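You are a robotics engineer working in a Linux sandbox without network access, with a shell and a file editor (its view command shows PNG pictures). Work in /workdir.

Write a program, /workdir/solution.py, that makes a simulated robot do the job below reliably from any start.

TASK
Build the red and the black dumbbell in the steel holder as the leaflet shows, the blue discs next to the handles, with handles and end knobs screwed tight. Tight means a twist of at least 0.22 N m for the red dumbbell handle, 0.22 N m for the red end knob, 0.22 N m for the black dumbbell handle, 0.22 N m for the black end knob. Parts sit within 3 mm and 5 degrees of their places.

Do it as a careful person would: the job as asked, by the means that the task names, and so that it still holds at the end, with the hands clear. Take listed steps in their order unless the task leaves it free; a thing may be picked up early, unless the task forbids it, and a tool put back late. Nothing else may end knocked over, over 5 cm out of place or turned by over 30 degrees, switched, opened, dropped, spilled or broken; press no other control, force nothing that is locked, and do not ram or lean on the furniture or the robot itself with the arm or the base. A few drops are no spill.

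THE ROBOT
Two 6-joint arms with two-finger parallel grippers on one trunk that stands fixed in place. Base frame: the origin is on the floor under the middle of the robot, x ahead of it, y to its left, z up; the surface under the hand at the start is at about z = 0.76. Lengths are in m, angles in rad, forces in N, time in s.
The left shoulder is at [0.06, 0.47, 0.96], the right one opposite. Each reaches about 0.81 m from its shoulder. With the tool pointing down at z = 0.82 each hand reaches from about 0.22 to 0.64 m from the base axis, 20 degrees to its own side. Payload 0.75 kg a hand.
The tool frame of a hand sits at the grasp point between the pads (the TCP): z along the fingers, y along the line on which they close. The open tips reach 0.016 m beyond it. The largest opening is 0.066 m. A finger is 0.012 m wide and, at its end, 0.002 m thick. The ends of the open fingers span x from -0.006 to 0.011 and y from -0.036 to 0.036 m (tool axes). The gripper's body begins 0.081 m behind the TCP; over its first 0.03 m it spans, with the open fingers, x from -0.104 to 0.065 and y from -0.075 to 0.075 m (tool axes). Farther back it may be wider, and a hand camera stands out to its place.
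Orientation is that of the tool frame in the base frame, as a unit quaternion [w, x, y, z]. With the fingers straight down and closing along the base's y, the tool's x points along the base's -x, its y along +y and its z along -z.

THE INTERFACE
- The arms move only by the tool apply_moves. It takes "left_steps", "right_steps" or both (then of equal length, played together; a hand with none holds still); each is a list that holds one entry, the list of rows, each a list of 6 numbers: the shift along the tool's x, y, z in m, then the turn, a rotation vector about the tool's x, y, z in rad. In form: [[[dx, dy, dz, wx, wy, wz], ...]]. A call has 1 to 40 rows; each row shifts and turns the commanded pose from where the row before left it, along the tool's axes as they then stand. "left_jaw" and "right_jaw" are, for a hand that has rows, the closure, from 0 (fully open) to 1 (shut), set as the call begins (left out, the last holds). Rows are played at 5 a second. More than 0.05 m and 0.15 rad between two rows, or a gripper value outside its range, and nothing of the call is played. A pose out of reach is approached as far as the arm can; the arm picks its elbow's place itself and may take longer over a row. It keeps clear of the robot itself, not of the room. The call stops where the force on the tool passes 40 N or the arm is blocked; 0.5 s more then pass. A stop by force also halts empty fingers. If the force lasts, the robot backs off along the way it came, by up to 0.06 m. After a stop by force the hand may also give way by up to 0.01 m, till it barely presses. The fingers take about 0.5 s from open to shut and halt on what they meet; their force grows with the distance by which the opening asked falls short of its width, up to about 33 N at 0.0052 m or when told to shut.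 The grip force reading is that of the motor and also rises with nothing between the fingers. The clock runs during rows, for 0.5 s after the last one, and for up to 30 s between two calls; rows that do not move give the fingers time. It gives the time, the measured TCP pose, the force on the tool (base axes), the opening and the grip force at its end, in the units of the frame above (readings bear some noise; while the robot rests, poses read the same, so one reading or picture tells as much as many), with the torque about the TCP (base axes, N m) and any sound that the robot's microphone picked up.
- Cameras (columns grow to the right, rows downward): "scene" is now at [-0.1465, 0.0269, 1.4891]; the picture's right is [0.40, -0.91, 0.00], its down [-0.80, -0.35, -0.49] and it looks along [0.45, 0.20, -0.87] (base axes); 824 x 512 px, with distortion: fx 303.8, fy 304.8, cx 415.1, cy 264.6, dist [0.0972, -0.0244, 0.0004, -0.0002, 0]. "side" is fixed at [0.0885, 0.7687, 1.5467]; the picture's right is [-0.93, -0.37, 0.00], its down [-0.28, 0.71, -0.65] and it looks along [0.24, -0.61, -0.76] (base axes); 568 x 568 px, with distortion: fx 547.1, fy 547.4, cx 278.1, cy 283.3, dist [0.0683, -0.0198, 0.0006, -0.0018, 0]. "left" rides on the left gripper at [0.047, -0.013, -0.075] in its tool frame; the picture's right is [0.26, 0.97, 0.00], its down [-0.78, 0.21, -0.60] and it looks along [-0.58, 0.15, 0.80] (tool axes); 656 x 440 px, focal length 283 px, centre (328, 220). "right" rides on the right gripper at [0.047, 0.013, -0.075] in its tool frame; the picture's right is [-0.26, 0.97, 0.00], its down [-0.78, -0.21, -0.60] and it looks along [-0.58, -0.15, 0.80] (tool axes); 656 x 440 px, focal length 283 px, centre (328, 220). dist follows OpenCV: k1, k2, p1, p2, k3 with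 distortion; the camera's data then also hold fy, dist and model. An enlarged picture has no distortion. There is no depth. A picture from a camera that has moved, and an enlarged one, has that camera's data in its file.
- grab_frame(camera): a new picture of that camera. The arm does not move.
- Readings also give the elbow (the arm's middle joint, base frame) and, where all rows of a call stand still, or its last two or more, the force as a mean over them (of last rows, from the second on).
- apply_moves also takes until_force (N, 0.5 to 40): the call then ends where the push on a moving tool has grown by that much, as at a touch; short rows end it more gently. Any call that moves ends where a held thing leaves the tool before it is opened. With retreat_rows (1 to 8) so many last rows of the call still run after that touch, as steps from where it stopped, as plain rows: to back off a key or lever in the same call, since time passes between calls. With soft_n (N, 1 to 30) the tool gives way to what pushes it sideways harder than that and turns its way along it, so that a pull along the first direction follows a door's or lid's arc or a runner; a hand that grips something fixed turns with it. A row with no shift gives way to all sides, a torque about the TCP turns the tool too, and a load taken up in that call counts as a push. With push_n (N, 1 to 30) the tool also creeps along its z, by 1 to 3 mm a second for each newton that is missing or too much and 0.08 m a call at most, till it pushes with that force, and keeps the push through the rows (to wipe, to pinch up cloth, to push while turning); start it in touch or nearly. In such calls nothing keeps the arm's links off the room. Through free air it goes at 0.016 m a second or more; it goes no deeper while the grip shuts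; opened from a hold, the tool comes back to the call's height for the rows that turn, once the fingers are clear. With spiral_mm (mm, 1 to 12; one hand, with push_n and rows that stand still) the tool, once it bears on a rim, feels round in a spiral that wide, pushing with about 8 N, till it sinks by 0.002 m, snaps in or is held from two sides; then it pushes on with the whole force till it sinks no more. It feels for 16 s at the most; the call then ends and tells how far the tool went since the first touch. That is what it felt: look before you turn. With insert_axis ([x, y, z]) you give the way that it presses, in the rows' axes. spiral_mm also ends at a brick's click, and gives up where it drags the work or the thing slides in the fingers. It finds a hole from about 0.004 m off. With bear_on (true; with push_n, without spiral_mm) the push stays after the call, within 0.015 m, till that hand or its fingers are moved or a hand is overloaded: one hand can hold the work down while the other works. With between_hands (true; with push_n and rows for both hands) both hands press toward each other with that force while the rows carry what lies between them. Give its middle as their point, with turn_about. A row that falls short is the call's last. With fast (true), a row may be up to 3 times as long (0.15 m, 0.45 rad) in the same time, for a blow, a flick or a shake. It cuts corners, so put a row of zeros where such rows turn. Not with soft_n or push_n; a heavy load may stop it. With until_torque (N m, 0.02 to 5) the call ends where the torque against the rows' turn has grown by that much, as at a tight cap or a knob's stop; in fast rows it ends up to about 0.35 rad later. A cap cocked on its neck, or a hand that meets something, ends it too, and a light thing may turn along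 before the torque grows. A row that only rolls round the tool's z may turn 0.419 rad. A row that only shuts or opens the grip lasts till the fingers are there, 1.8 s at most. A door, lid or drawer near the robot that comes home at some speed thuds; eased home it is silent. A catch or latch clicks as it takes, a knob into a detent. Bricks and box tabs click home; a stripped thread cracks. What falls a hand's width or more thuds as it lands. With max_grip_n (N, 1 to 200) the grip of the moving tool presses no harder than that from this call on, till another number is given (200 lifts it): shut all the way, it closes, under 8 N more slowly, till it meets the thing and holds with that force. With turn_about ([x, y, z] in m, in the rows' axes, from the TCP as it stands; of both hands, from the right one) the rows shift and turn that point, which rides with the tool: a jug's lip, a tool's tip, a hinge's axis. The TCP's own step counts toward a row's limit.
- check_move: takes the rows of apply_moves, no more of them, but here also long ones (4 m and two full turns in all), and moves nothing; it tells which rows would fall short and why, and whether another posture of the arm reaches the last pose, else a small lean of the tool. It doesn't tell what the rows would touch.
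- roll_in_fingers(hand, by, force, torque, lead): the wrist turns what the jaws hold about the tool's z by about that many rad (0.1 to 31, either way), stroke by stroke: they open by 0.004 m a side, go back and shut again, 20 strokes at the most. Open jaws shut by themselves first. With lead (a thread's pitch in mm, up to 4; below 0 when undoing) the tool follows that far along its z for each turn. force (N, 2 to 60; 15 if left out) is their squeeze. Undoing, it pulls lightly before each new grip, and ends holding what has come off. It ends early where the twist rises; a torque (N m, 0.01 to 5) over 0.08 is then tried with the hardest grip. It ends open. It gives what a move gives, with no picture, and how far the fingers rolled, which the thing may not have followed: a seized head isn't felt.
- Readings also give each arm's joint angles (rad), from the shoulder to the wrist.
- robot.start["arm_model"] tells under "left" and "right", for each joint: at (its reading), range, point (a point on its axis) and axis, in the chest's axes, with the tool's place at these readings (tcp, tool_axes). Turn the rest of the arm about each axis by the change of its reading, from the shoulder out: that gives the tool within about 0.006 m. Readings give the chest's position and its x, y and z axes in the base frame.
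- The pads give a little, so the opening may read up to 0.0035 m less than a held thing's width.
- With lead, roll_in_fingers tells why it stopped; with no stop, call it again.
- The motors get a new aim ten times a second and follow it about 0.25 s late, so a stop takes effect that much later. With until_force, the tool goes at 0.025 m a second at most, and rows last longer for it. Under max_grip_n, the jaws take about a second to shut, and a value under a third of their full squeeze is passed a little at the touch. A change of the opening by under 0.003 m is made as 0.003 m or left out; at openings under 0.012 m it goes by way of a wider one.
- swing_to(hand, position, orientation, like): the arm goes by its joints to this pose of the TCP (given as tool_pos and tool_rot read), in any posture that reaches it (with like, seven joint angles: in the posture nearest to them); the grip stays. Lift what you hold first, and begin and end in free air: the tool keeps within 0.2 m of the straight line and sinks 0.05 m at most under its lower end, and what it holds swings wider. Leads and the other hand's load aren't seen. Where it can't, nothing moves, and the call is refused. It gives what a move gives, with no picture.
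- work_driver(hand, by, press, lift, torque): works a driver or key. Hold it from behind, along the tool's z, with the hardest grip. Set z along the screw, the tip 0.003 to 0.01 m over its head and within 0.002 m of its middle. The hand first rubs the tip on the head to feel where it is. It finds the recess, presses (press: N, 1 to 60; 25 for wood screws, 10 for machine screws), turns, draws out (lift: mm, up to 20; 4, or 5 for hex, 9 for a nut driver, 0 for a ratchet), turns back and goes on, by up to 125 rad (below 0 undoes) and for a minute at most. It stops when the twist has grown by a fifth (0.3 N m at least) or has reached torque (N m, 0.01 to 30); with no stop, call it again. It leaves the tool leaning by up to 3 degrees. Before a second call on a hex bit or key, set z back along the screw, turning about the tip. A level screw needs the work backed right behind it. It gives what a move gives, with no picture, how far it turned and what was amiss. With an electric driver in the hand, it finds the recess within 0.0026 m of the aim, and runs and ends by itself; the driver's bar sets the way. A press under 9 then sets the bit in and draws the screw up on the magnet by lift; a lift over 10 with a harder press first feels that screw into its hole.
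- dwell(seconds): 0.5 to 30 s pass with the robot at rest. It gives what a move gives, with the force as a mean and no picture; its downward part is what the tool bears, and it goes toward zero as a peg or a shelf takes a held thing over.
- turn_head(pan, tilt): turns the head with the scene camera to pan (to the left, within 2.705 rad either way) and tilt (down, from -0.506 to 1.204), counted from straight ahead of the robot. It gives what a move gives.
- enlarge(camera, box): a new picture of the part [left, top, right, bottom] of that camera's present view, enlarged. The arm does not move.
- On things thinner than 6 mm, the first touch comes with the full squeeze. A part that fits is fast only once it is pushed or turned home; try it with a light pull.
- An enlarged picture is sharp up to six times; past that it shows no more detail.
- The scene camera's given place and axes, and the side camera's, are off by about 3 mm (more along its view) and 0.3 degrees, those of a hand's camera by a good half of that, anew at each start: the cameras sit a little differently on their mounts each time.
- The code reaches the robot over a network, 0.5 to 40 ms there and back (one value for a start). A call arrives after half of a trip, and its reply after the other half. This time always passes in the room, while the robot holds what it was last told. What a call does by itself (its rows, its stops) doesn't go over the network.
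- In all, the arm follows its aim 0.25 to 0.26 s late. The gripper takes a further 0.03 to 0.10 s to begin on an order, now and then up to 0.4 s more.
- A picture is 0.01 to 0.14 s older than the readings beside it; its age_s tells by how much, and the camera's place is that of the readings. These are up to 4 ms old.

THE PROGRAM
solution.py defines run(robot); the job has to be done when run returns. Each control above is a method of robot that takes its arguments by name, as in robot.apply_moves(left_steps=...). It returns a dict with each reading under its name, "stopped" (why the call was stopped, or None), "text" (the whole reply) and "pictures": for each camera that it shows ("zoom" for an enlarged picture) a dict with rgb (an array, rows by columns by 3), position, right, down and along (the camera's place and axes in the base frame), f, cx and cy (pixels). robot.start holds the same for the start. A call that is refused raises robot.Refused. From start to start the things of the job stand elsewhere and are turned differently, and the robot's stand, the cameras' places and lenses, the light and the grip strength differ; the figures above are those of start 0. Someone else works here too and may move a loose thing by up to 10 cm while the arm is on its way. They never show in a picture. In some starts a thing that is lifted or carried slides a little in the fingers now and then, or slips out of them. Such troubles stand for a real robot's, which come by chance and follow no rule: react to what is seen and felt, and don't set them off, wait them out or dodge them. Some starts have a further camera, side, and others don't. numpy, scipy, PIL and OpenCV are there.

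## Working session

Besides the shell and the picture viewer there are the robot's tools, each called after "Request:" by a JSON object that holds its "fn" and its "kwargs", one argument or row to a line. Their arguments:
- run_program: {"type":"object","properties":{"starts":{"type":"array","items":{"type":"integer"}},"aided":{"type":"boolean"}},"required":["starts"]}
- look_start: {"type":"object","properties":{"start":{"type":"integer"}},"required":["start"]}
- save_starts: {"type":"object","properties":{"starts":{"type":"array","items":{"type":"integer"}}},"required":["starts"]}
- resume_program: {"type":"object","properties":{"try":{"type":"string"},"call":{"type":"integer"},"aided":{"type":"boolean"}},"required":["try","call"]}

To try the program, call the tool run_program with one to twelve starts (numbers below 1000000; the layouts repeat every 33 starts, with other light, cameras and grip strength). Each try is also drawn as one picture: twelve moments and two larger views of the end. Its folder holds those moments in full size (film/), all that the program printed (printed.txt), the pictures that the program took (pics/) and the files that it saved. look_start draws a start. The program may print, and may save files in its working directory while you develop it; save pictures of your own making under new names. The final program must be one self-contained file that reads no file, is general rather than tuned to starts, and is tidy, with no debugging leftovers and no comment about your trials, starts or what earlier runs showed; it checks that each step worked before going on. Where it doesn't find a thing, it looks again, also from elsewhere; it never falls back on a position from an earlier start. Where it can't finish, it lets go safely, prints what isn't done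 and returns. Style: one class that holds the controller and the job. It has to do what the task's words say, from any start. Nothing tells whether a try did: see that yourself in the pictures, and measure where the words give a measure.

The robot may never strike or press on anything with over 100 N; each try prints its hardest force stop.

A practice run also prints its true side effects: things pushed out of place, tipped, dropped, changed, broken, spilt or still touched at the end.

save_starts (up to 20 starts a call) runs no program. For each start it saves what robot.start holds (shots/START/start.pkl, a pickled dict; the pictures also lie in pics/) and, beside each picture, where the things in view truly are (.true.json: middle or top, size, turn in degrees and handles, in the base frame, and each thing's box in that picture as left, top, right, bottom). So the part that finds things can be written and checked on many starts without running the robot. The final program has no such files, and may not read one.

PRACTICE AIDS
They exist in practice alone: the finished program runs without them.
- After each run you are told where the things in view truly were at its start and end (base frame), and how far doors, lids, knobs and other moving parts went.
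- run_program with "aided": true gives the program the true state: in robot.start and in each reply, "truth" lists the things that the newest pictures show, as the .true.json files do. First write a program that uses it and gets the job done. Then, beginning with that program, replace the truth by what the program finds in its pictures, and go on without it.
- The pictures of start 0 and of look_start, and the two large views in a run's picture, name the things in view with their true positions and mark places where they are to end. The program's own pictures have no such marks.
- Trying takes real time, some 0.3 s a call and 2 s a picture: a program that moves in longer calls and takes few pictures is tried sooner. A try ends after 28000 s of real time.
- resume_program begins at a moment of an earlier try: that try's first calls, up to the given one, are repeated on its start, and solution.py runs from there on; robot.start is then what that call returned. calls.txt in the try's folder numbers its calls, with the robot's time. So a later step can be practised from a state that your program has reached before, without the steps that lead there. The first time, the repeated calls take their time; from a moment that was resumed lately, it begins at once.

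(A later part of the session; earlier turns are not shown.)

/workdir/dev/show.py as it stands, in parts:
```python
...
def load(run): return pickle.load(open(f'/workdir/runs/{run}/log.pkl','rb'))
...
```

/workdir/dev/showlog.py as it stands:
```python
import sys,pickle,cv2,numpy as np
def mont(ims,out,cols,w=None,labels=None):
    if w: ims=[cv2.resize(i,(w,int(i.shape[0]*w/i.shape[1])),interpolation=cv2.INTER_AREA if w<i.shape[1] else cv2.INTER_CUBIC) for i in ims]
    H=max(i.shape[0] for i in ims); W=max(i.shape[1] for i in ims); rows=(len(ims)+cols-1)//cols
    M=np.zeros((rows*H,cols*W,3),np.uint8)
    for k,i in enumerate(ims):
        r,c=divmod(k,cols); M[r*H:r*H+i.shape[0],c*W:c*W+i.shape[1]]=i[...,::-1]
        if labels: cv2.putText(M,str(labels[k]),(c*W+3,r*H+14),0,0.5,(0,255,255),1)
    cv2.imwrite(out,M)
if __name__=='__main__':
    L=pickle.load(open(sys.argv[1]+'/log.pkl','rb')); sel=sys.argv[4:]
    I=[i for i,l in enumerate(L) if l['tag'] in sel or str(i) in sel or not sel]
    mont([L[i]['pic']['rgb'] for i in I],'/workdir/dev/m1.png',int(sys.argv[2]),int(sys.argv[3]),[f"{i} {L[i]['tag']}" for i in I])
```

```bash
cd /workdir && grep -v -e '^    hold' -e '^  placed' runs/023_start0/printed.txt | cut -c1-150 | head -75; python3 dev/show.py 023_start0 3 600 find_tip $(python3 -c "
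import pickle;L=pickle.load(open('runs/023_start0/log.pkl','rb'))['log'];print(len(L)-1,len(L)-2,len(L)-3)")
```

```text
[ 0.12  0.08 -0.21 -1.07 -2.28  2.69] [-7.89 -2.29 -0.78] [ 0.01 -0.02 -0.  ] [ 0.15 -1.07  0.12] [0.03 0.07 0.01]
[ 0.39 -0.17  0.09 -1.56 -1.77 -2.38] [-4.32  2.07  0.5 ] [-0.43 -0.05  0.01] [ 0.5   2.09 -2.43] [ 0.01  0.04 -0.09]
#49 t=113 0 red end
   pick left red end lean 0 roll -90
    locate red end True 0.95 moved [ 0.26 -0.07 -0.85] err [ 1.24 -0.18 -1.36]
     align 1 [-0.49 -0.18 -0.34] [-0.31 -0.06 -0.21]
     plumb -8 lag 0.9 [0.31 0.25]
     plumb 35 lag -2.2 [-1.14  0.6 ]
    gap 0.0112
     align 3 [0.36 0.2  0.46] [-0.07  0.14  0.04]
     plumb -17 lag 2.1 [-0.02  0.03]
     plumb 47 lag -8.7 [-1.16  0.75]
    locate red end True 0.90 moved [-0.09 -0.22  0.18] err [ 1.27 -0.75 -0.73]
#72 t=155 1 black end
   pick right black end lean 0 roll 45
    locate black end True 0.87 moved [ 0.37 -0.02  0.17] err [ 1.88 -0.8  -0.34]
     align 7 [-0.99  0.33  0.79] [-0.2   0.01  0.19]
     plumb -9 lag 3.2 [0.5  0.18]
     plumb 35 lag -4.7 [-2.27 -1.33]
    gap 0.0116
     align 2 [ 0.49 -0.13  0.18] [-0.08 -0.21 -0.36]
     plumb -13 lag 1.6 [0.37 0.44]
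     plumb 42 lag -11.0 [-2.   -2.71]
   pick left black end lean 0 roll 0
    locate black end True 0.93 moved [-0.46 -0.76 -0.27] err [ 1.01 -0.5  -0.77]
     align 7 [ 0.88 -0.6   1.16] [-0.08 -0.21  0.07]
     plumb -9 lag 1.9 [ 0.2  -0.31]
     plumb 35 lag -6.9 [-0.1   1.25]
    gap 0.0112
     align 4 [-0.44  0.18 -0.74] [-0.    0.06  0.25]
     plumb -16 lag 3.7 [ 0.36 -0.05]
     plumb 44 lag -2.9 [-1.18  1.17]
    locate black end True 0.83 moved [-0.11 -0.17 -0.04] err [ 1.68 -0.51 -0.77]
#128 t=285 2 red yellow
   pick left yellow disc of the red dumbbell lean 0 roll 0
    locate yellow disc of the red dumbbell True 0.92 moved [ 0.19  0.19 -0.5 ] err [0.95 0.11 0.  ]
     align 2 [-0.12  0.32 -0.18] [ 0.18 -0.34 -0.06]
     plumb -17 lag 0.3 [-0.02 -0.1 ]
     plumb 35 lag -0.6 [-0.45  0.5 ]
    gap 0.0465
    tip 0.68 [ 0.01  0.3  -0.09]
     align 3 [0.24 0.05 1.56] [-0.05 -0.12 -0.14]
     plumb -16 lag -0.1 [ 0.28 -0.26]
     plumb -58 lag 0.7 [ 0.33 -0.49]
     plumb 32 lag -7.3 [-2.23  2.15]
    locate yellow disc of the red dumbbell True 0.93 moved [-1.53  1.22  2.04] err [1.23 0.29 0.13]
#152 t=338 3 black yellow
   pick left yellow disc of the black dumbbell lean 0 roll 15
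    locate yellow disc of the black dumbbell True 0.95 moved [-0.09  0.31 -0.48] err [ 1.53 -0.23  0.02]
     align 3 [ 0.19 -0.54  0.8 ] [ 0.1  -0.    0.24]
     plumb -18 lag 9.6 [ 2.29 -3.12]
     plumb 35 lag -0.7 [-2.09  2.66]
    gap 0.0469
    tip 0.65 [-0.    0.23 -0.07]
     align 9 [ 0.31 -0.39 -0.27] [-0.08 -0.2  -0.07]
     plumb -14 lag 2.1 [0.07 0.15]
     plumb -60 lag 1.9 [0.   0.25]
     plumb 25 lag -5.5 [-2.4  2.9]
    locate yellow disc of the black dumbbell True 0.90 moved [-0.75  1.02 -1.06] err [ 0.59  0.64 -0.84]
#183 t=410 4 red green
   pick left green disc of the red dumbbell lean 0 roll -15
    locate green disc of the red dumbbell True 0.91 moved [ 0.7   0.38 -0.49] err [ 1.46  0.08 -0.74]
     align 1 [0.28 0.5  0.4 ] [-0.09 -0.24  0.01]
     plumb -20 lag -0.1 [ 0.91 -0.01]
     plumb 35 lag -2.5 [-1.12 -1.08]
    gap 0.0535
    tip 0.68 [ 0.13 -0.34 -0.15]
     align 8 [0.54 0.07 0.8 ] [0.09 0.16 0.13]
     plumb -15 lag 0.7 [ 0.29 -0.35]
     plumb -44 lag 0.6 [ 0.25 -0.34]
     plumb 38 lag -8.8 [-1.96  1.5 ]
    locate green disc of the red dumbbell True 0.90 moved [-0.42  0.45  0.67] err [ 1.04 -0.09  0.36]
#211 t=472 5 black green
   pick right green disc of the black dumbbell lean 0 roll 0
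    locate green disc of the black dumbbell True 0.93 moved [0.1  0.4  0.12] err [ 1.53 -0.31 -0.13]
```

View /workdir/dev/m1.png

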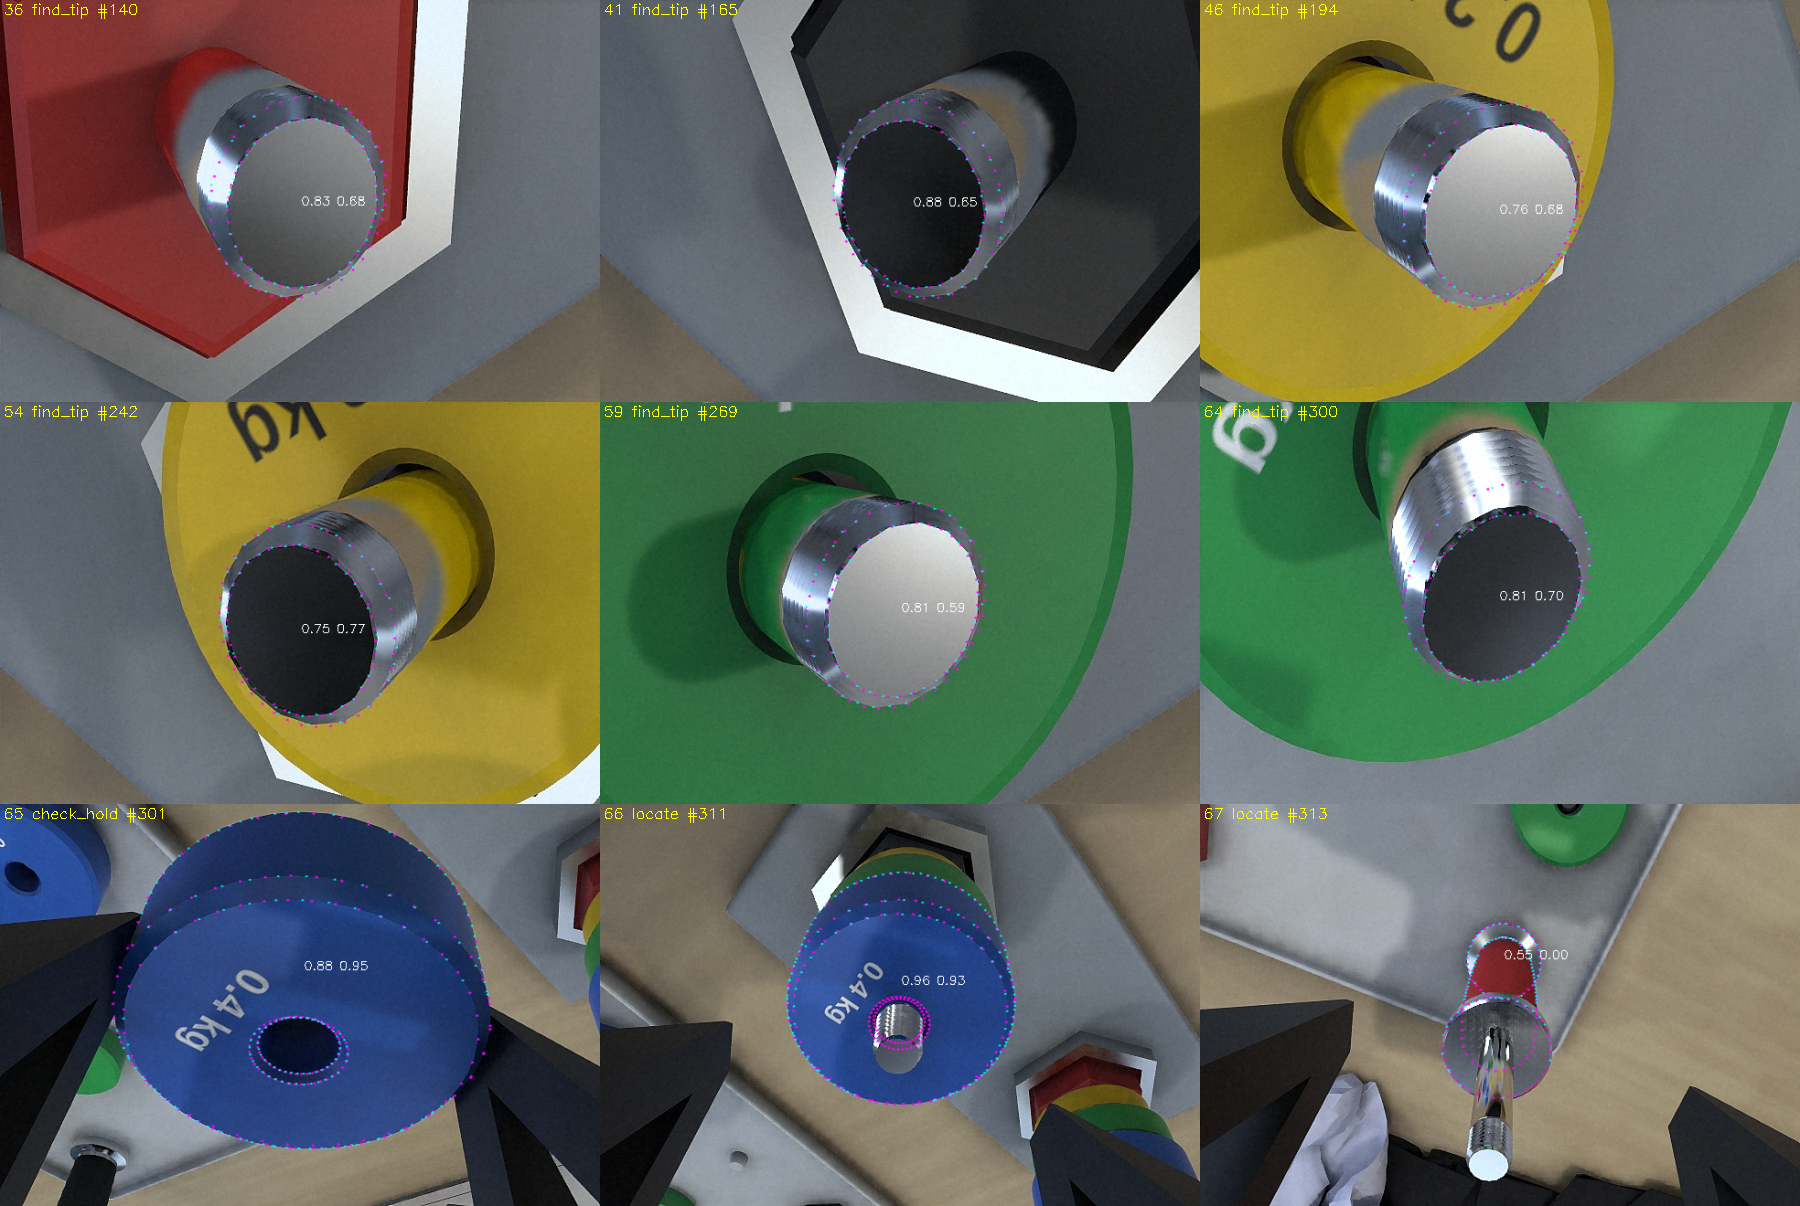

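```bash
cd /workdir && wc -l dev/main.py dev/wrap.py && sed -n 1,420p dev/main.py
```

```text
 1121 dev/main.py
   78 dev/wrap.py
 1199 total
"""Builds the red and the black dumbbell in the steel holder, in the order of the leaflet.

The head camera finds the parts. Each arm is then calibrated from its own camera's views of the
discs, and every grip and every fit is aimed by that camera. Parts that the arm next to the holder
cannot reach are set down for it by the other arm.
"""
from itertools import combinations, permutations
from types import SimpleNamespace as Record

import cv2
import numpy as np
from numpy.linalg import norm
from scipy.optimize import least_squares
from scipy.spatial.transform import Rotation


def rot(vector):
    return cv2.Rodrigues(np.asarray(vector, float))[0]


def rotvec(matrix):
    return Rotation.from_matrix(matrix).as_rotvec()


def wrap(angle, period=2 * np.pi):
    return (angle + period / 2) % period - period / 2


def orthonormal(matrix):
    left, _, right = np.linalg.svd(matrix)
    return left @ right


def turn_between(start, end):
    """The shortest turn from one unit vector to another, as a rotation vector."""
    axis = np.cross(start, end)
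    return axis / max(norm(axis), 1e-9) * np.arctan2(norm(axis), start @ end)


def tool_frame(yaw, lean=0.0):
    """The tool pointing down, turned by yaw, its tips leaning in the direction of yaw."""
    return rot(UP * yaw) @ DOWN @ rot([0, -lean, 0])


def yaw_and_tilt(frame):
    tilt = turn_between(UP, -frame[:, 2])
    level = rot(-tilt) @ frame @ DOWN
    return np.arctan2(level[1, 0], level[0, 0]), tilt


def lathe(profile, sides=48):
    """Points on rings of (radius, height) round the z axis."""
    angles = (np.arange(sides) + 0.5) * 2 * np.pi / sides
    return np.vstack([np.c_[r * np.cos(angles), r * np.sin(angles), np.full(sides, z)] for r, z in profile])


def puck(radius, height, sides=48):
    """The outline and the inner edges of a chamfered disc or hexagon."""
    profile = [(radius - 0.002, 0), (radius, 0.002), (radius, height - 0.002), (radius - 0.002, height)]
    edges = profile[2:] + ([(0.0077, height), (0.0065, height - 0.0012)] if sides > 6 else [])
    return dict(body=lathe(profile, sides), rings=[], details=[lathe([edge], sides) for edge in edges],
                radius=radius, shoulder=height)


def corners(low, high):
    return np.stack(np.meshgrid(*zip(low, high)), -1).reshape(-1, 3)


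def lattice(*ranges):
    """All combinations of steps, for ranges given as (half width, step)."""
    axes = [np.arange(-round(half / step), round(half / step) + 1) * step for half, step in ranges]
    return np.stack(np.meshgrid(*axes), -1).reshape(-1, len(axes))


def project(view, points):
    seen = (points - view.pos) @ view.axes
    return view.centre + view.f * seen[..., :2] / np.maximum(seen[..., 2:], 0.005)


def sample(image, pixels):
    pixels = pixels.astype(np.float32)
    return cv2.remap(image, pixels[..., 0], pixels[..., 1], cv2.INTER_LINEAR)


UP = np.array([0.0, 0.0, 1.0])
DOWN = np.diag([-1.0, 1.0, -1.0])

# Heights and sizes in metres. A part's origin is the middle of its underside.
TABLE, TRAY, SOCKET_FLOOR, SOCKET_RIM = 0.760, 0.764, 0.7725, 0.781
SOCKET_OFFSET, HEX_FLATS, THREAD_PITCH = 0.058, 0.042, 0.002
DISCS = ('yellow', 'green', 'blue')
LEAFLET = ('end', 'yellow', 'green', 'blue', 'handle', 'blue', 'green', 'yellow', 'knob')
# body: the coloured piece; rings: further edges; details: edges that only a close-up shows;
# shoulder: where the next part comes to lie; pinch and width: where and how wide it is gripped.
KINDS = dict(
    yellow=Record(**puck(0.024, 0.015), height=0.015, pinch=0.010, width=0.048, mass=0.2),
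    green=Record(**puck(0.027, 0.0175), height=0.0175, pinch=0.010, width=0.054, mass=0.3),
    blue=Record(**puck(0.029, 0.020), height=0.020, pinch=0.010, width=0.058, mass=0.4),
    knob=Record(**puck(0.02425, 0.022, 6), height=0.022, pinch=0.011, width=HEX_FLATS, mass=0.22),
    end=Record(**puck(0.02425, 0.022, 6), height=0.089, pinch=0.076, width=0.012, mass=0.3),
    handle=Record(body=lathe([(0.014, 0.013), (0.0152, 0.03), (0.016, 0.062), (0.0152, 0.094), (0.014, 0.11)], 24),
                  rings=[lathe([(0.02, 0.007)]), lathe([(0.0195, 0.122)])], details=[], radius=0.020,
                  shoulder=0.123, height=0.191, pinch=0.136, width=0.012, mass=0.45))
HOLDER = Record(body=corners((-0.105, -0.05, 0.001), (0.105, 0.05, 0.0095)), details=[], pinch=0.0,
                rings=[lathe([(0.0338, SOCKET_RIM - TABLE)], 6) + [side * SOCKET_OFFSET, 0, 0] for side in (-1, 1)])
ROD_TIP = Record(body=None, rings=[], details=[lathe([(0.005, 0)], 32), lathe([(0.006, -0.002)], 32)], pinch=0.0)

# The arm: its moving joints, how far friction lets each lag, and the stiffness of each (N m / rad).
JOINTS = [0, 1, 3, 4, 5, 6]
DEADBAND = np.radians([0.2, 0.38, 0.42, 0.12, 0.17, 0.32])
STIFFNESS = np.array([170.0, 170.0, 170.0, 60.0, 40.0, 20.0])
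BACK_OFF = np.array([1, -1, -1, 1, 1, 1])
SIDEWAYS = np.array([True, False, False, True, False, True])
RUN_UP = (1, 1, 1, 0.85, 0.7, 0.6, 0.5, 0.4, 0.3, 0.2, 0.1, 0, 0)
UPPER_ARM, FOREARM, HAND, REACH, ROLL_RANGE = 0.3058, 0.300, 0.1997, 0.592, np.radians(165)
PINCH = np.array([0.0015, 0.0, 0.008])
GRIPPER = [((-0.104, -0.075, -0.16), (0.065, 0.075, -0.081)), ((0.025, -0.035, -0.11), (0.07, 0.035, -0.058)),
           ((-0.015, -0.06, -0.081), (0.025, 0.06, -0.03)), ((-0.006, -0.042, -0.03), (0.015, 0.042, 0.016))]
# Expected size of the calibration's terms: joint offsets, shift and tilt of the arm's base,
# shift and tilt of its camera.
FIT_SPREAD = np.repeat([0.05, 0.05, 0.006, 0.006, 0.002, 0.003], 3)
STANDING = np.array([0.005, 0.005, 1e-4, 1e-4, 1e-4, 0.3])
TIGHT = 0.38
LEANS = np.radians([0, 8, 14, 20, 26, 32])


class DumbbellBuilder:
    def __init__(self, robot):
        self.robot, self.reply = robot, robot.start
        self.arms = {name: self.new_arm(name) for name in ('left', 'right')}
        self.parts, self.holder = [], None
        self.towers = {colour: Record(colour=colour, parts=[], side=0, tip=None) for colour in ('red', 'black')}

    # ---------------------------------------------------------------- arm model

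    def new_arm(self, name):
        model, chest = self.reply['arm_model'][name], np.array(self.reply['chest position'])
        axes, points = np.array(model['axis'])[JOINTS], np.array(model['point'])[JOINTS] + chest
        arm = Record(name=name, at=np.array(model['at'])[JOINTS], axes=axes / norm(axes, axis=1)[:, None],
                     points=points, shoulder=points[1], tcp=np.array(model['tcp']) + chest,
                     frame=orthonormal(np.array(model['tool_axes']).T), fit=np.zeros(18),
                     lead=np.zeros(6), mounts=[], camera=None, held=None, parked=False)
        arm.aim = arm.anchor = self.joints(arm)
        return arm

    def chain(self, arm, q):
        """The TCP's place and axes, and the Jacobian, at these joint angles."""
        turn, shift, axes, points = np.eye(3), np.zeros(3), [], []
        for axis, point, angle in zip(arm.axes, arm.points, q - arm.at):
            axes.append(turn @ axis)
            points.append(turn @ point + shift)
            step = rot(axis * angle)
            shift, turn = shift + turn @ (point - step @ point), turn @ step
        pos, axes = turn @ arm.tcp + shift, np.array(axes)
        return pos, turn @ arm.frame, np.vstack([np.cross(axes, pos - np.array(points)).T, axes.T])

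    def inverse(self, arm, pos, frame, q):
        for _ in range(40):
            here, axes, jacobian = self.chain(arm, q)
            miss = np.r_[pos - here, rotvec(frame @ axes.T)]
            if norm(miss) < 1e-7:
                return q
            step = np.linalg.solve(jacobian.T @ jacobian + 1e-8 * np.eye(6), jacobian.T @ miss)
            q = q + step * min(1, 0.4 / abs(step).max())
        raise RuntimeError(f'the {arm.name} arm cannot reach {np.round(pos, 3)}')

    def joints(self, arm):
        w, x, y, z = self.reply[arm.name + '_tool_rot']
        return self.inverse(arm, np.array(self.reply[arm.name + '_tool_pos']),
                            Rotation.from_quat([x, y, z, w]).as_matrix(),
                            np.array(self.reply[arm.name + '_joint angles'])[JOINTS])

    def pose(self, arm, q=None, fit=None):
        """Where the tool truly is when the joints read q."""
        q, fit = self.joints(arm) if q is None else q, arm.fit if fit is None else fit
        pos, frame, _ = self.chain(arm, q + fit[:6])
        tilt = rot(fit[9:12])
        return tilt @ (pos - arm.shoulder) + arm.shoulder + fit[6:9], tilt @ frame

    def joints_for(self, arm, pos, frame, near):
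        back = rot(-arm.fit[9:12])
        pos = back @ (pos - arm.shoulder - arm.fit[6:9]) + arm.shoulder
        return self.inverse(arm, pos, back @ frame, near + arm.fit[:6]) - arm.fit[:6]

    def sag(self, arm, q):
        """How far the joints must be led to carry what the hand holds."""
        mass = arm.held.part.shape.mass if arm.held else 0.0
        return self.chain(arm, q)[2][2] * 9.81 * mass / STIFFNESS

    def bearing(self, arm, pos):
        return np.arctan2(pos[..., 1] - arm.shoulder[1], pos[..., 0] - arm.shoulder[0])

    def overreach(self, arm, pos, frame):
        return norm(pos - HAND * frame[..., 2] - arm.shoulder - arm.fit[6:9], axis=-1) - REACH

    def within_reach(self, arm, points, frames, anchor=np.zeros(3)):
        """Tool poses with the tool's point `anchor` at the points, leant outward as far as reach demands."""
        points, frames = np.reshape(points, (-1, 3)), np.array(frames).reshape(-1, 3, 3)
        bearing = self.bearing(arm, points)
        outward = np.c_[np.sin(bearing), -np.cos(bearing), np.zeros(len(points))]
        for _ in range(8):
            excess = np.clip(self.overreach(arm, points - frames @ anchor, frames), 0, 0.03)
            if excess.max() < 0.0003:
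                break
            frames = Rotation.from_rotvec(outward * excess[:, None] / 0.17).as_matrix() @ frames
        return points - frames @ anchor, frames

    # ---------------------------------------------------------------- motion

    def command(self, arm, aims, jaw=None, **options):
        """Leads the joints through the aims; tells why it stopped, if it did. Rows hold four decimals."""
        rows, (pos, frame, _) = [], self.chain(arm, arm.aim)
        for aim in aims:
            end, axes, _ = self.chain(arm, aim)
            count = int(max(norm(end - pos) / 0.045, norm(rotvec(frame.T @ axes)) / 0.14)) + 1
            for q in np.linspace(arm.aim, aim, count + 1)[1:]:
                end, axes, _ = self.chain(arm, q)
                row = np.r_[frame.T @ (end - pos), rotvec(frame.T @ axes)].round(4)
                pos, frame = pos + frame @ row[:3], frame @ rot(row[3:])
                rows.append(row.tolist())
            arm.aim = aim
        arm.aim = self.inverse(arm, pos, frame, arm.aim)
        if jaw is not None:
            options[arm.name + '_jaw'] = jaw
        arm.parked = False
        for first in range(0, len(rows), 40):
            self.reply = self.robot.apply_moves(**{arm.name + '_steps': [rows[first:first + 40]]}, **options)
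            if self.reply['stopped']:
                arm.aim = arm.anchor = self.joints(arm)
                arm.lead = np.zeros(6)
                break
        if arm.held and self.gap(arm) < arm.held.part.shape.width - 0.007:
            part, arm.held = arm.held.part, None
            part.lost, part.pos = True, np.r_[self.pose(arm)[0][:2], TRAY]
            raise RuntimeError(f'the {part.name} slipped out of the {arm.name} hand')
        if self.reply['stopped'] and 'until_torque' not in options:
            raise RuntimeError(f'the {arm.name} arm was stopped: {self.reply["stopped"]}')
        return self.reply['stopped']

    def follow(self, arm, poses, **options):
        """Takes the tool through true poses, leading each joint by its friction and its load."""
        aims = []
        for pos, frame in poses:
            goal = self.joints_for(arm, pos, frame, arm.anchor)
            moved = abs(goal - arm.anchor) > 0.001
            arm.lead = np.where(moved, np.sign(goal - arm.anchor) * DEADBAND, arm.lead)
            arm.anchor = np.where(moved, goal, arm.anchor)
            aims.append(goal + arm.lead + self.sag(arm, goal))
        return self.command(arm, aims + aims[-1:], **options)

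    def settle(self, arm):
        """In free air the motors' aim, which no reading tells, lies within the friction of the joints."""
        q = arm.anchor = self.joints(arm)
        arm.lead = np.clip(arm.aim - self.sag(arm, q) - q, -DEADBAND, DEADBAND)
        arm.aim = q + arm.lead + self.sag(arm, q)

    def line(self, arm, start, end, step=0.03):
        """Poses on a straight line; the hand turns the way round that its wrist allows."""
        (pos0, frame0), (pos1, frame1) = start, end
        (yaw0, tilt0), (yaw1, tilt1) = yaw_and_tilt(frame0), yaw_and_tilt(frame1)
        yaw0, yaw1 = (self.bearing(arm, p) + wrap(y - self.bearing(arm, p)) for p, y in ((pos0, yaw0), (pos1, yaw1)))
        count = int(max(norm(pos1 - pos0) / step, np.hypot(yaw1 - yaw0, norm(tilt1 - tilt0)) / 0.12)) + 1
        share = np.linspace(0, 1, count + 1)[1:, None]
        frames = Rotation.from_rotvec(tilt0 + share * (tilt1 - tilt0)) * Rotation.from_rotvec(UP * (yaw0 + share * (yaw1 - yaw0)))
        return self.within_reach(arm, pos0 + share * (pos1 - pos0), frames.as_matrix() @ DOWN)

    def glide(self, arm, pos, frame, step=0.015):
        self.follow(arm, zip(*self.line(arm, self.pose(arm), (pos, frame), step)))
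        self.settle(arm)

    def align(self, arm, pos, frame, tolerance):
        """Comes to rest on a pose from above.

        The joints stick, so those that move the hand sideways and those that move it up and out
        each repeat the same run-up until they have stopped in the right place."""
        point = arm.held.pos if arm.held else PINCH
        goal = self.joints_for(arm, pos, frame, self.joints(arm))
        rising = np.linalg.solve(self.chain(arm, goal)[2], [0, 0, 0.012, 0, 0, 0])
        side = np.where(abs(rising) > DEADBAND / 2, np.sign(rising), BACK_OFF)
        back, sag = side * np.clip(abs(rising), 3 * DEADBAND, 0.1), self.sag(arm, goal)
        arm.lead, astray, q = np.where(SIDEWAYS, 0, -side * DEADBAND), np.ones(6, bool), goal
        for attempt in range(14):
            end = np.where(astray, goal - side * DEADBAND, q + arm.lead) + sag
            self.command(arm, [end + astray * back * share for share in RUN_UP])
            q = self.joints(arm)
            here, axes = self.pose(arm, q)
            miss = (here + axes @ point - pos - frame @ point) @ rot(UP * self.bearing(arm, pos))
            out, across, up = abs(miss) > np.array([tolerance, tolerance, 0.0015]) * (1 + attempt / 10)
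            tried, astray = astray, np.where(SIDEWAYS, across, out or up)
            arm.aim = arm.aim + tried * (q - goal) * np.where(astray, 0.9 if attempt == 0 else 0.5, 1)
            if not astray.any():
                break
        arm.anchor = q

    def plumb(self, arm, height, step=0.003):
        """Takes the TCP straight up or down to a height; gives how far above that it stays."""
        pos, frame = self.pose(arm, arm.anchor)
        heights = np.linspace(pos[2], height, int(abs(height - pos[2]) / step) + 2)[1:]
        points = np.array([[pos[0], pos[1], z] for z in heights])
        self.follow(arm, zip(*self.within_reach(arm, points, [frame] * len(points))))
        return self.pose(arm)[0][2] - height

    def gap(self, arm):
        return self.reply[arm.name + '_finger_gap']

    def set_jaw(self, arm, closure):
        for _ in range(3):
            self.command(arm, [arm.aim] * 2, jaw=closure)
            if (self.reply[arm.name + '_grasp_force'] > 15) if closure == 1 else (self.gap(arm) > 0.066 * (1 - closure) - 0.003):
                break

    # ---------------------------------------------------------------- room to move

    def obstacles(self, ignore=(), above=0.0):
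        """Rows of x, y, z and radius for the parts, the trays' pins and the things behind the work."""
        rows = [[*(part.slot + UP * 0.01), 0.007] for part in self.parts if norm(part.slot - part.pos) > 0.01]
        for part in self.parts:
            if not any(part is other for other in [*ignore, *(arm.held.part for arm in self.arms.values() if arm.held)]):
                shape = part.shape
                for top, radius in ((shape.shoulder, shape.radius), (shape.height, 0.006)):
                    rows += [[*(part.pos + part.frame[:, 2] * h), radius] for h in np.arange(top, 0, -0.025)]
        back = max(part.slot[0] for part in self.parts) + 0.11
        rows += [[back + 0.4 * (z - TABLE), y, z, 0.01] for z in (0.86, 0.89, 0.92, 0.95, 0.98)
                 for y in self.holder.pos[1] + np.arange(-0.24, 0.25, 0.04)]
        return np.array([row for row in rows if row[2] > above])

    def clearance(self, arm, positions, frames, obstacles):
        """For each tool pose, the least distance of gripper, load and forearm from the obstacles."""
        points, radii = obstacles[:, :3], obstacles[:, 3]
        local = (points - positions[:, None]) @ frames
        boxes = [(low, high, 0.0) for low, high in GRIPPER]
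        if arm.held:
            shape, held = arm.held.part.shape, arm.held
            for h in np.arange(0, shape.shoulder, 0.025):
                foot = held.pos + held.frame[:, 2] * h
                boxes.append((foot - 0.025 * UP, foot, shape.radius))
        least = np.full(len(positions), np.inf)
        for low, high, rounding in boxes:
            outside = np.maximum(np.array(low) - local, local - high)
            sideways = np.hypot(*np.maximum(outside[..., :2], 0).transpose(2, 0, 1)) + np.minimum(outside[..., :2].max(-1), 0)
            least = np.minimum(least, np.maximum(sideways - radii - rounding, outside[..., 2]).min(1))
        wrist = positions - HAND * frames[..., 2]
        span = norm(wrist - arm.shoulder, axis=1)[:, None]
        along = (wrist - arm.shoulder) / span
        upward = UP - along * along[:, 2:]
        rise = np.sqrt(np.maximum(UPPER_ARM * FOREARM - span ** 2 / 4, 0))
        forearm = along * span / 2 - upward / norm(upward, axis=1)[:, None] * rise
        offset = points - (wrist - forearm)[:, None]
        share = np.clip(offset @ forearm[..., None] / FOREARM ** 2, 0, 1)
        return np.minimum(least, (norm(offset - share * forearm[:, None], axis=2) - radii - 0.04).min(1))

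    def travel(self, arm, pos, frame):
        """Moves from one pose in free air to another, over or round whatever stands between them."""
        start, axes = self.pose(arm)
        obstacles = self.obstacles(above=TRAY + 0.03)
        hang = max(arm.held.pos[2] if arm.held else 0, 0.016)
        across = np.cross(UP, pos - start) / max(norm((pos - start)[:2]), 1e-6)
        best = (np.inf, None)
        for height in np.arange(TRAY + 0.05 + hang, 1.12 + hang / 2, 0.03):
            first, last = (np.r_[p[:2], max(p[2], height)] for p in (start, pos))
            climb = first[2] - start[2] + last[2] - pos[2]
            for swerve in (0, 0.06, -0.06, 0.12, -0.12, 0.18, -0.18):
                if climb + abs(swerve) > best[0]:
                    continue
                points, frames = self.line(arm, (first, axes), (last, frame), 0.03 / (1 + 8 * abs(swerve)))
                bow = np.sin(np.linspace(0, np.pi, len(points) + 1)[1:, None]) * across * swerve
                points, frames = self.within_reach(arm, points + bow, frames)
                reach = norm((points - arm.shoulder)[:, :2], axis=1)
                room = self.clearance(arm, points, frames, obstacles)
                cost = (climb + abs(swerve) + 20 * np.maximum(0.03 - room, 0).max() + 4 * np.maximum(0.03 - room, 0).mean()
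                        + 20 * max(0.2 - reach.min(), 0) + 2 * max(0.85 + frames[:, 2, 2].max(), 0))
                if cost < best[0]:
                    best = (cost, first, last, list(zip(points, frames)))
        _, first, last, poses = best
        rise = list(zip(*self.line(arm, (start, axes), (first, axes), 0.02)))
        descent = list(zip(*self.line(arm, (last, frame), (pos, frame), 0.02)))
        self.follow(arm, rise + poses + descent)
        self.settle(arm)

    def park(self, arm):
        if not arm.parked:
            pos = arm.shoulder + [0.24, 0.13 * np.sign(arm.shoulder[1]), 0.14]
            if self.parts:
                self.travel(arm, pos, tool_frame(0))
            else:
                start, axes = self.pose(arm)
                self.glide(arm, np.r_[start[:2], max(start[2], pos[2])], axes, 0.03)
                self.glide(arm, pos, tool_frame(0), 0.04)
            arm.parked = True

    def posture(self, arm, point, rise, lean, obstacles, yaw=None):
        """The cost and yaw of the best way to hold the tool with its pinch at a point and up to `rise` above.

        With a yaw, only that and its turns by a hexagon's side are tried."""
        bearing = self.bearing(arm, point)
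        rolls = np.radians(np.arange(-150, 151, 15)) if yaw is None else wrap(yaw - bearing + np.arange(6) * np.pi / 3)
        rolls = rolls[abs(rolls) < ROLL_RANGE]
        frames = np.array([tool_frame(bearing + roll, lean) for roll in rolls])
        cost = 0.1 * abs(rolls) + lean + 6 * lean ** 2
        for height in (0, rise):
            positions = point + UP * height - frames @ PINCH
            excess = self.overreach(arm, positions, frames)
            cost = cost + 1000 * np.maximum(excess, 0) + 20 * np.maximum(excess + 0.015, 0)
            cost = cost + 3000 * np.maximum(0.018 - self.clearance(arm, positions, frames, obstacles), 0) ** 2
        return Record(cost=cost.min(), yaw=bearing + rolls[cost.argmin()], lean=lean)

    # ---------------------------------------------------------------- seeing

    def look(self, camera, around=None, width=None):
        """A picture with its camera; enlarged to `width` pixels round a pixel if these are given."""
        if around is None:
            picture = self.robot.grab_frame(camera=camera)['pictures'][camera]
        else:
            full = np.array(self.robot.start['pictures'][camera]['rgb'].shape[1::-1])
            size = np.round(full * min(width / full[0], 1))
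            corner = np.clip(np.round(around - size / 2), 0, full - size)
            box = [int(v) for v in (*corner, *(corner + size))]
            picture = self.robot.enlarge(camera=camera, box=box)['pictures']['zoom']
        view = self.new_view(picture)
        if camera in self.arms:
```

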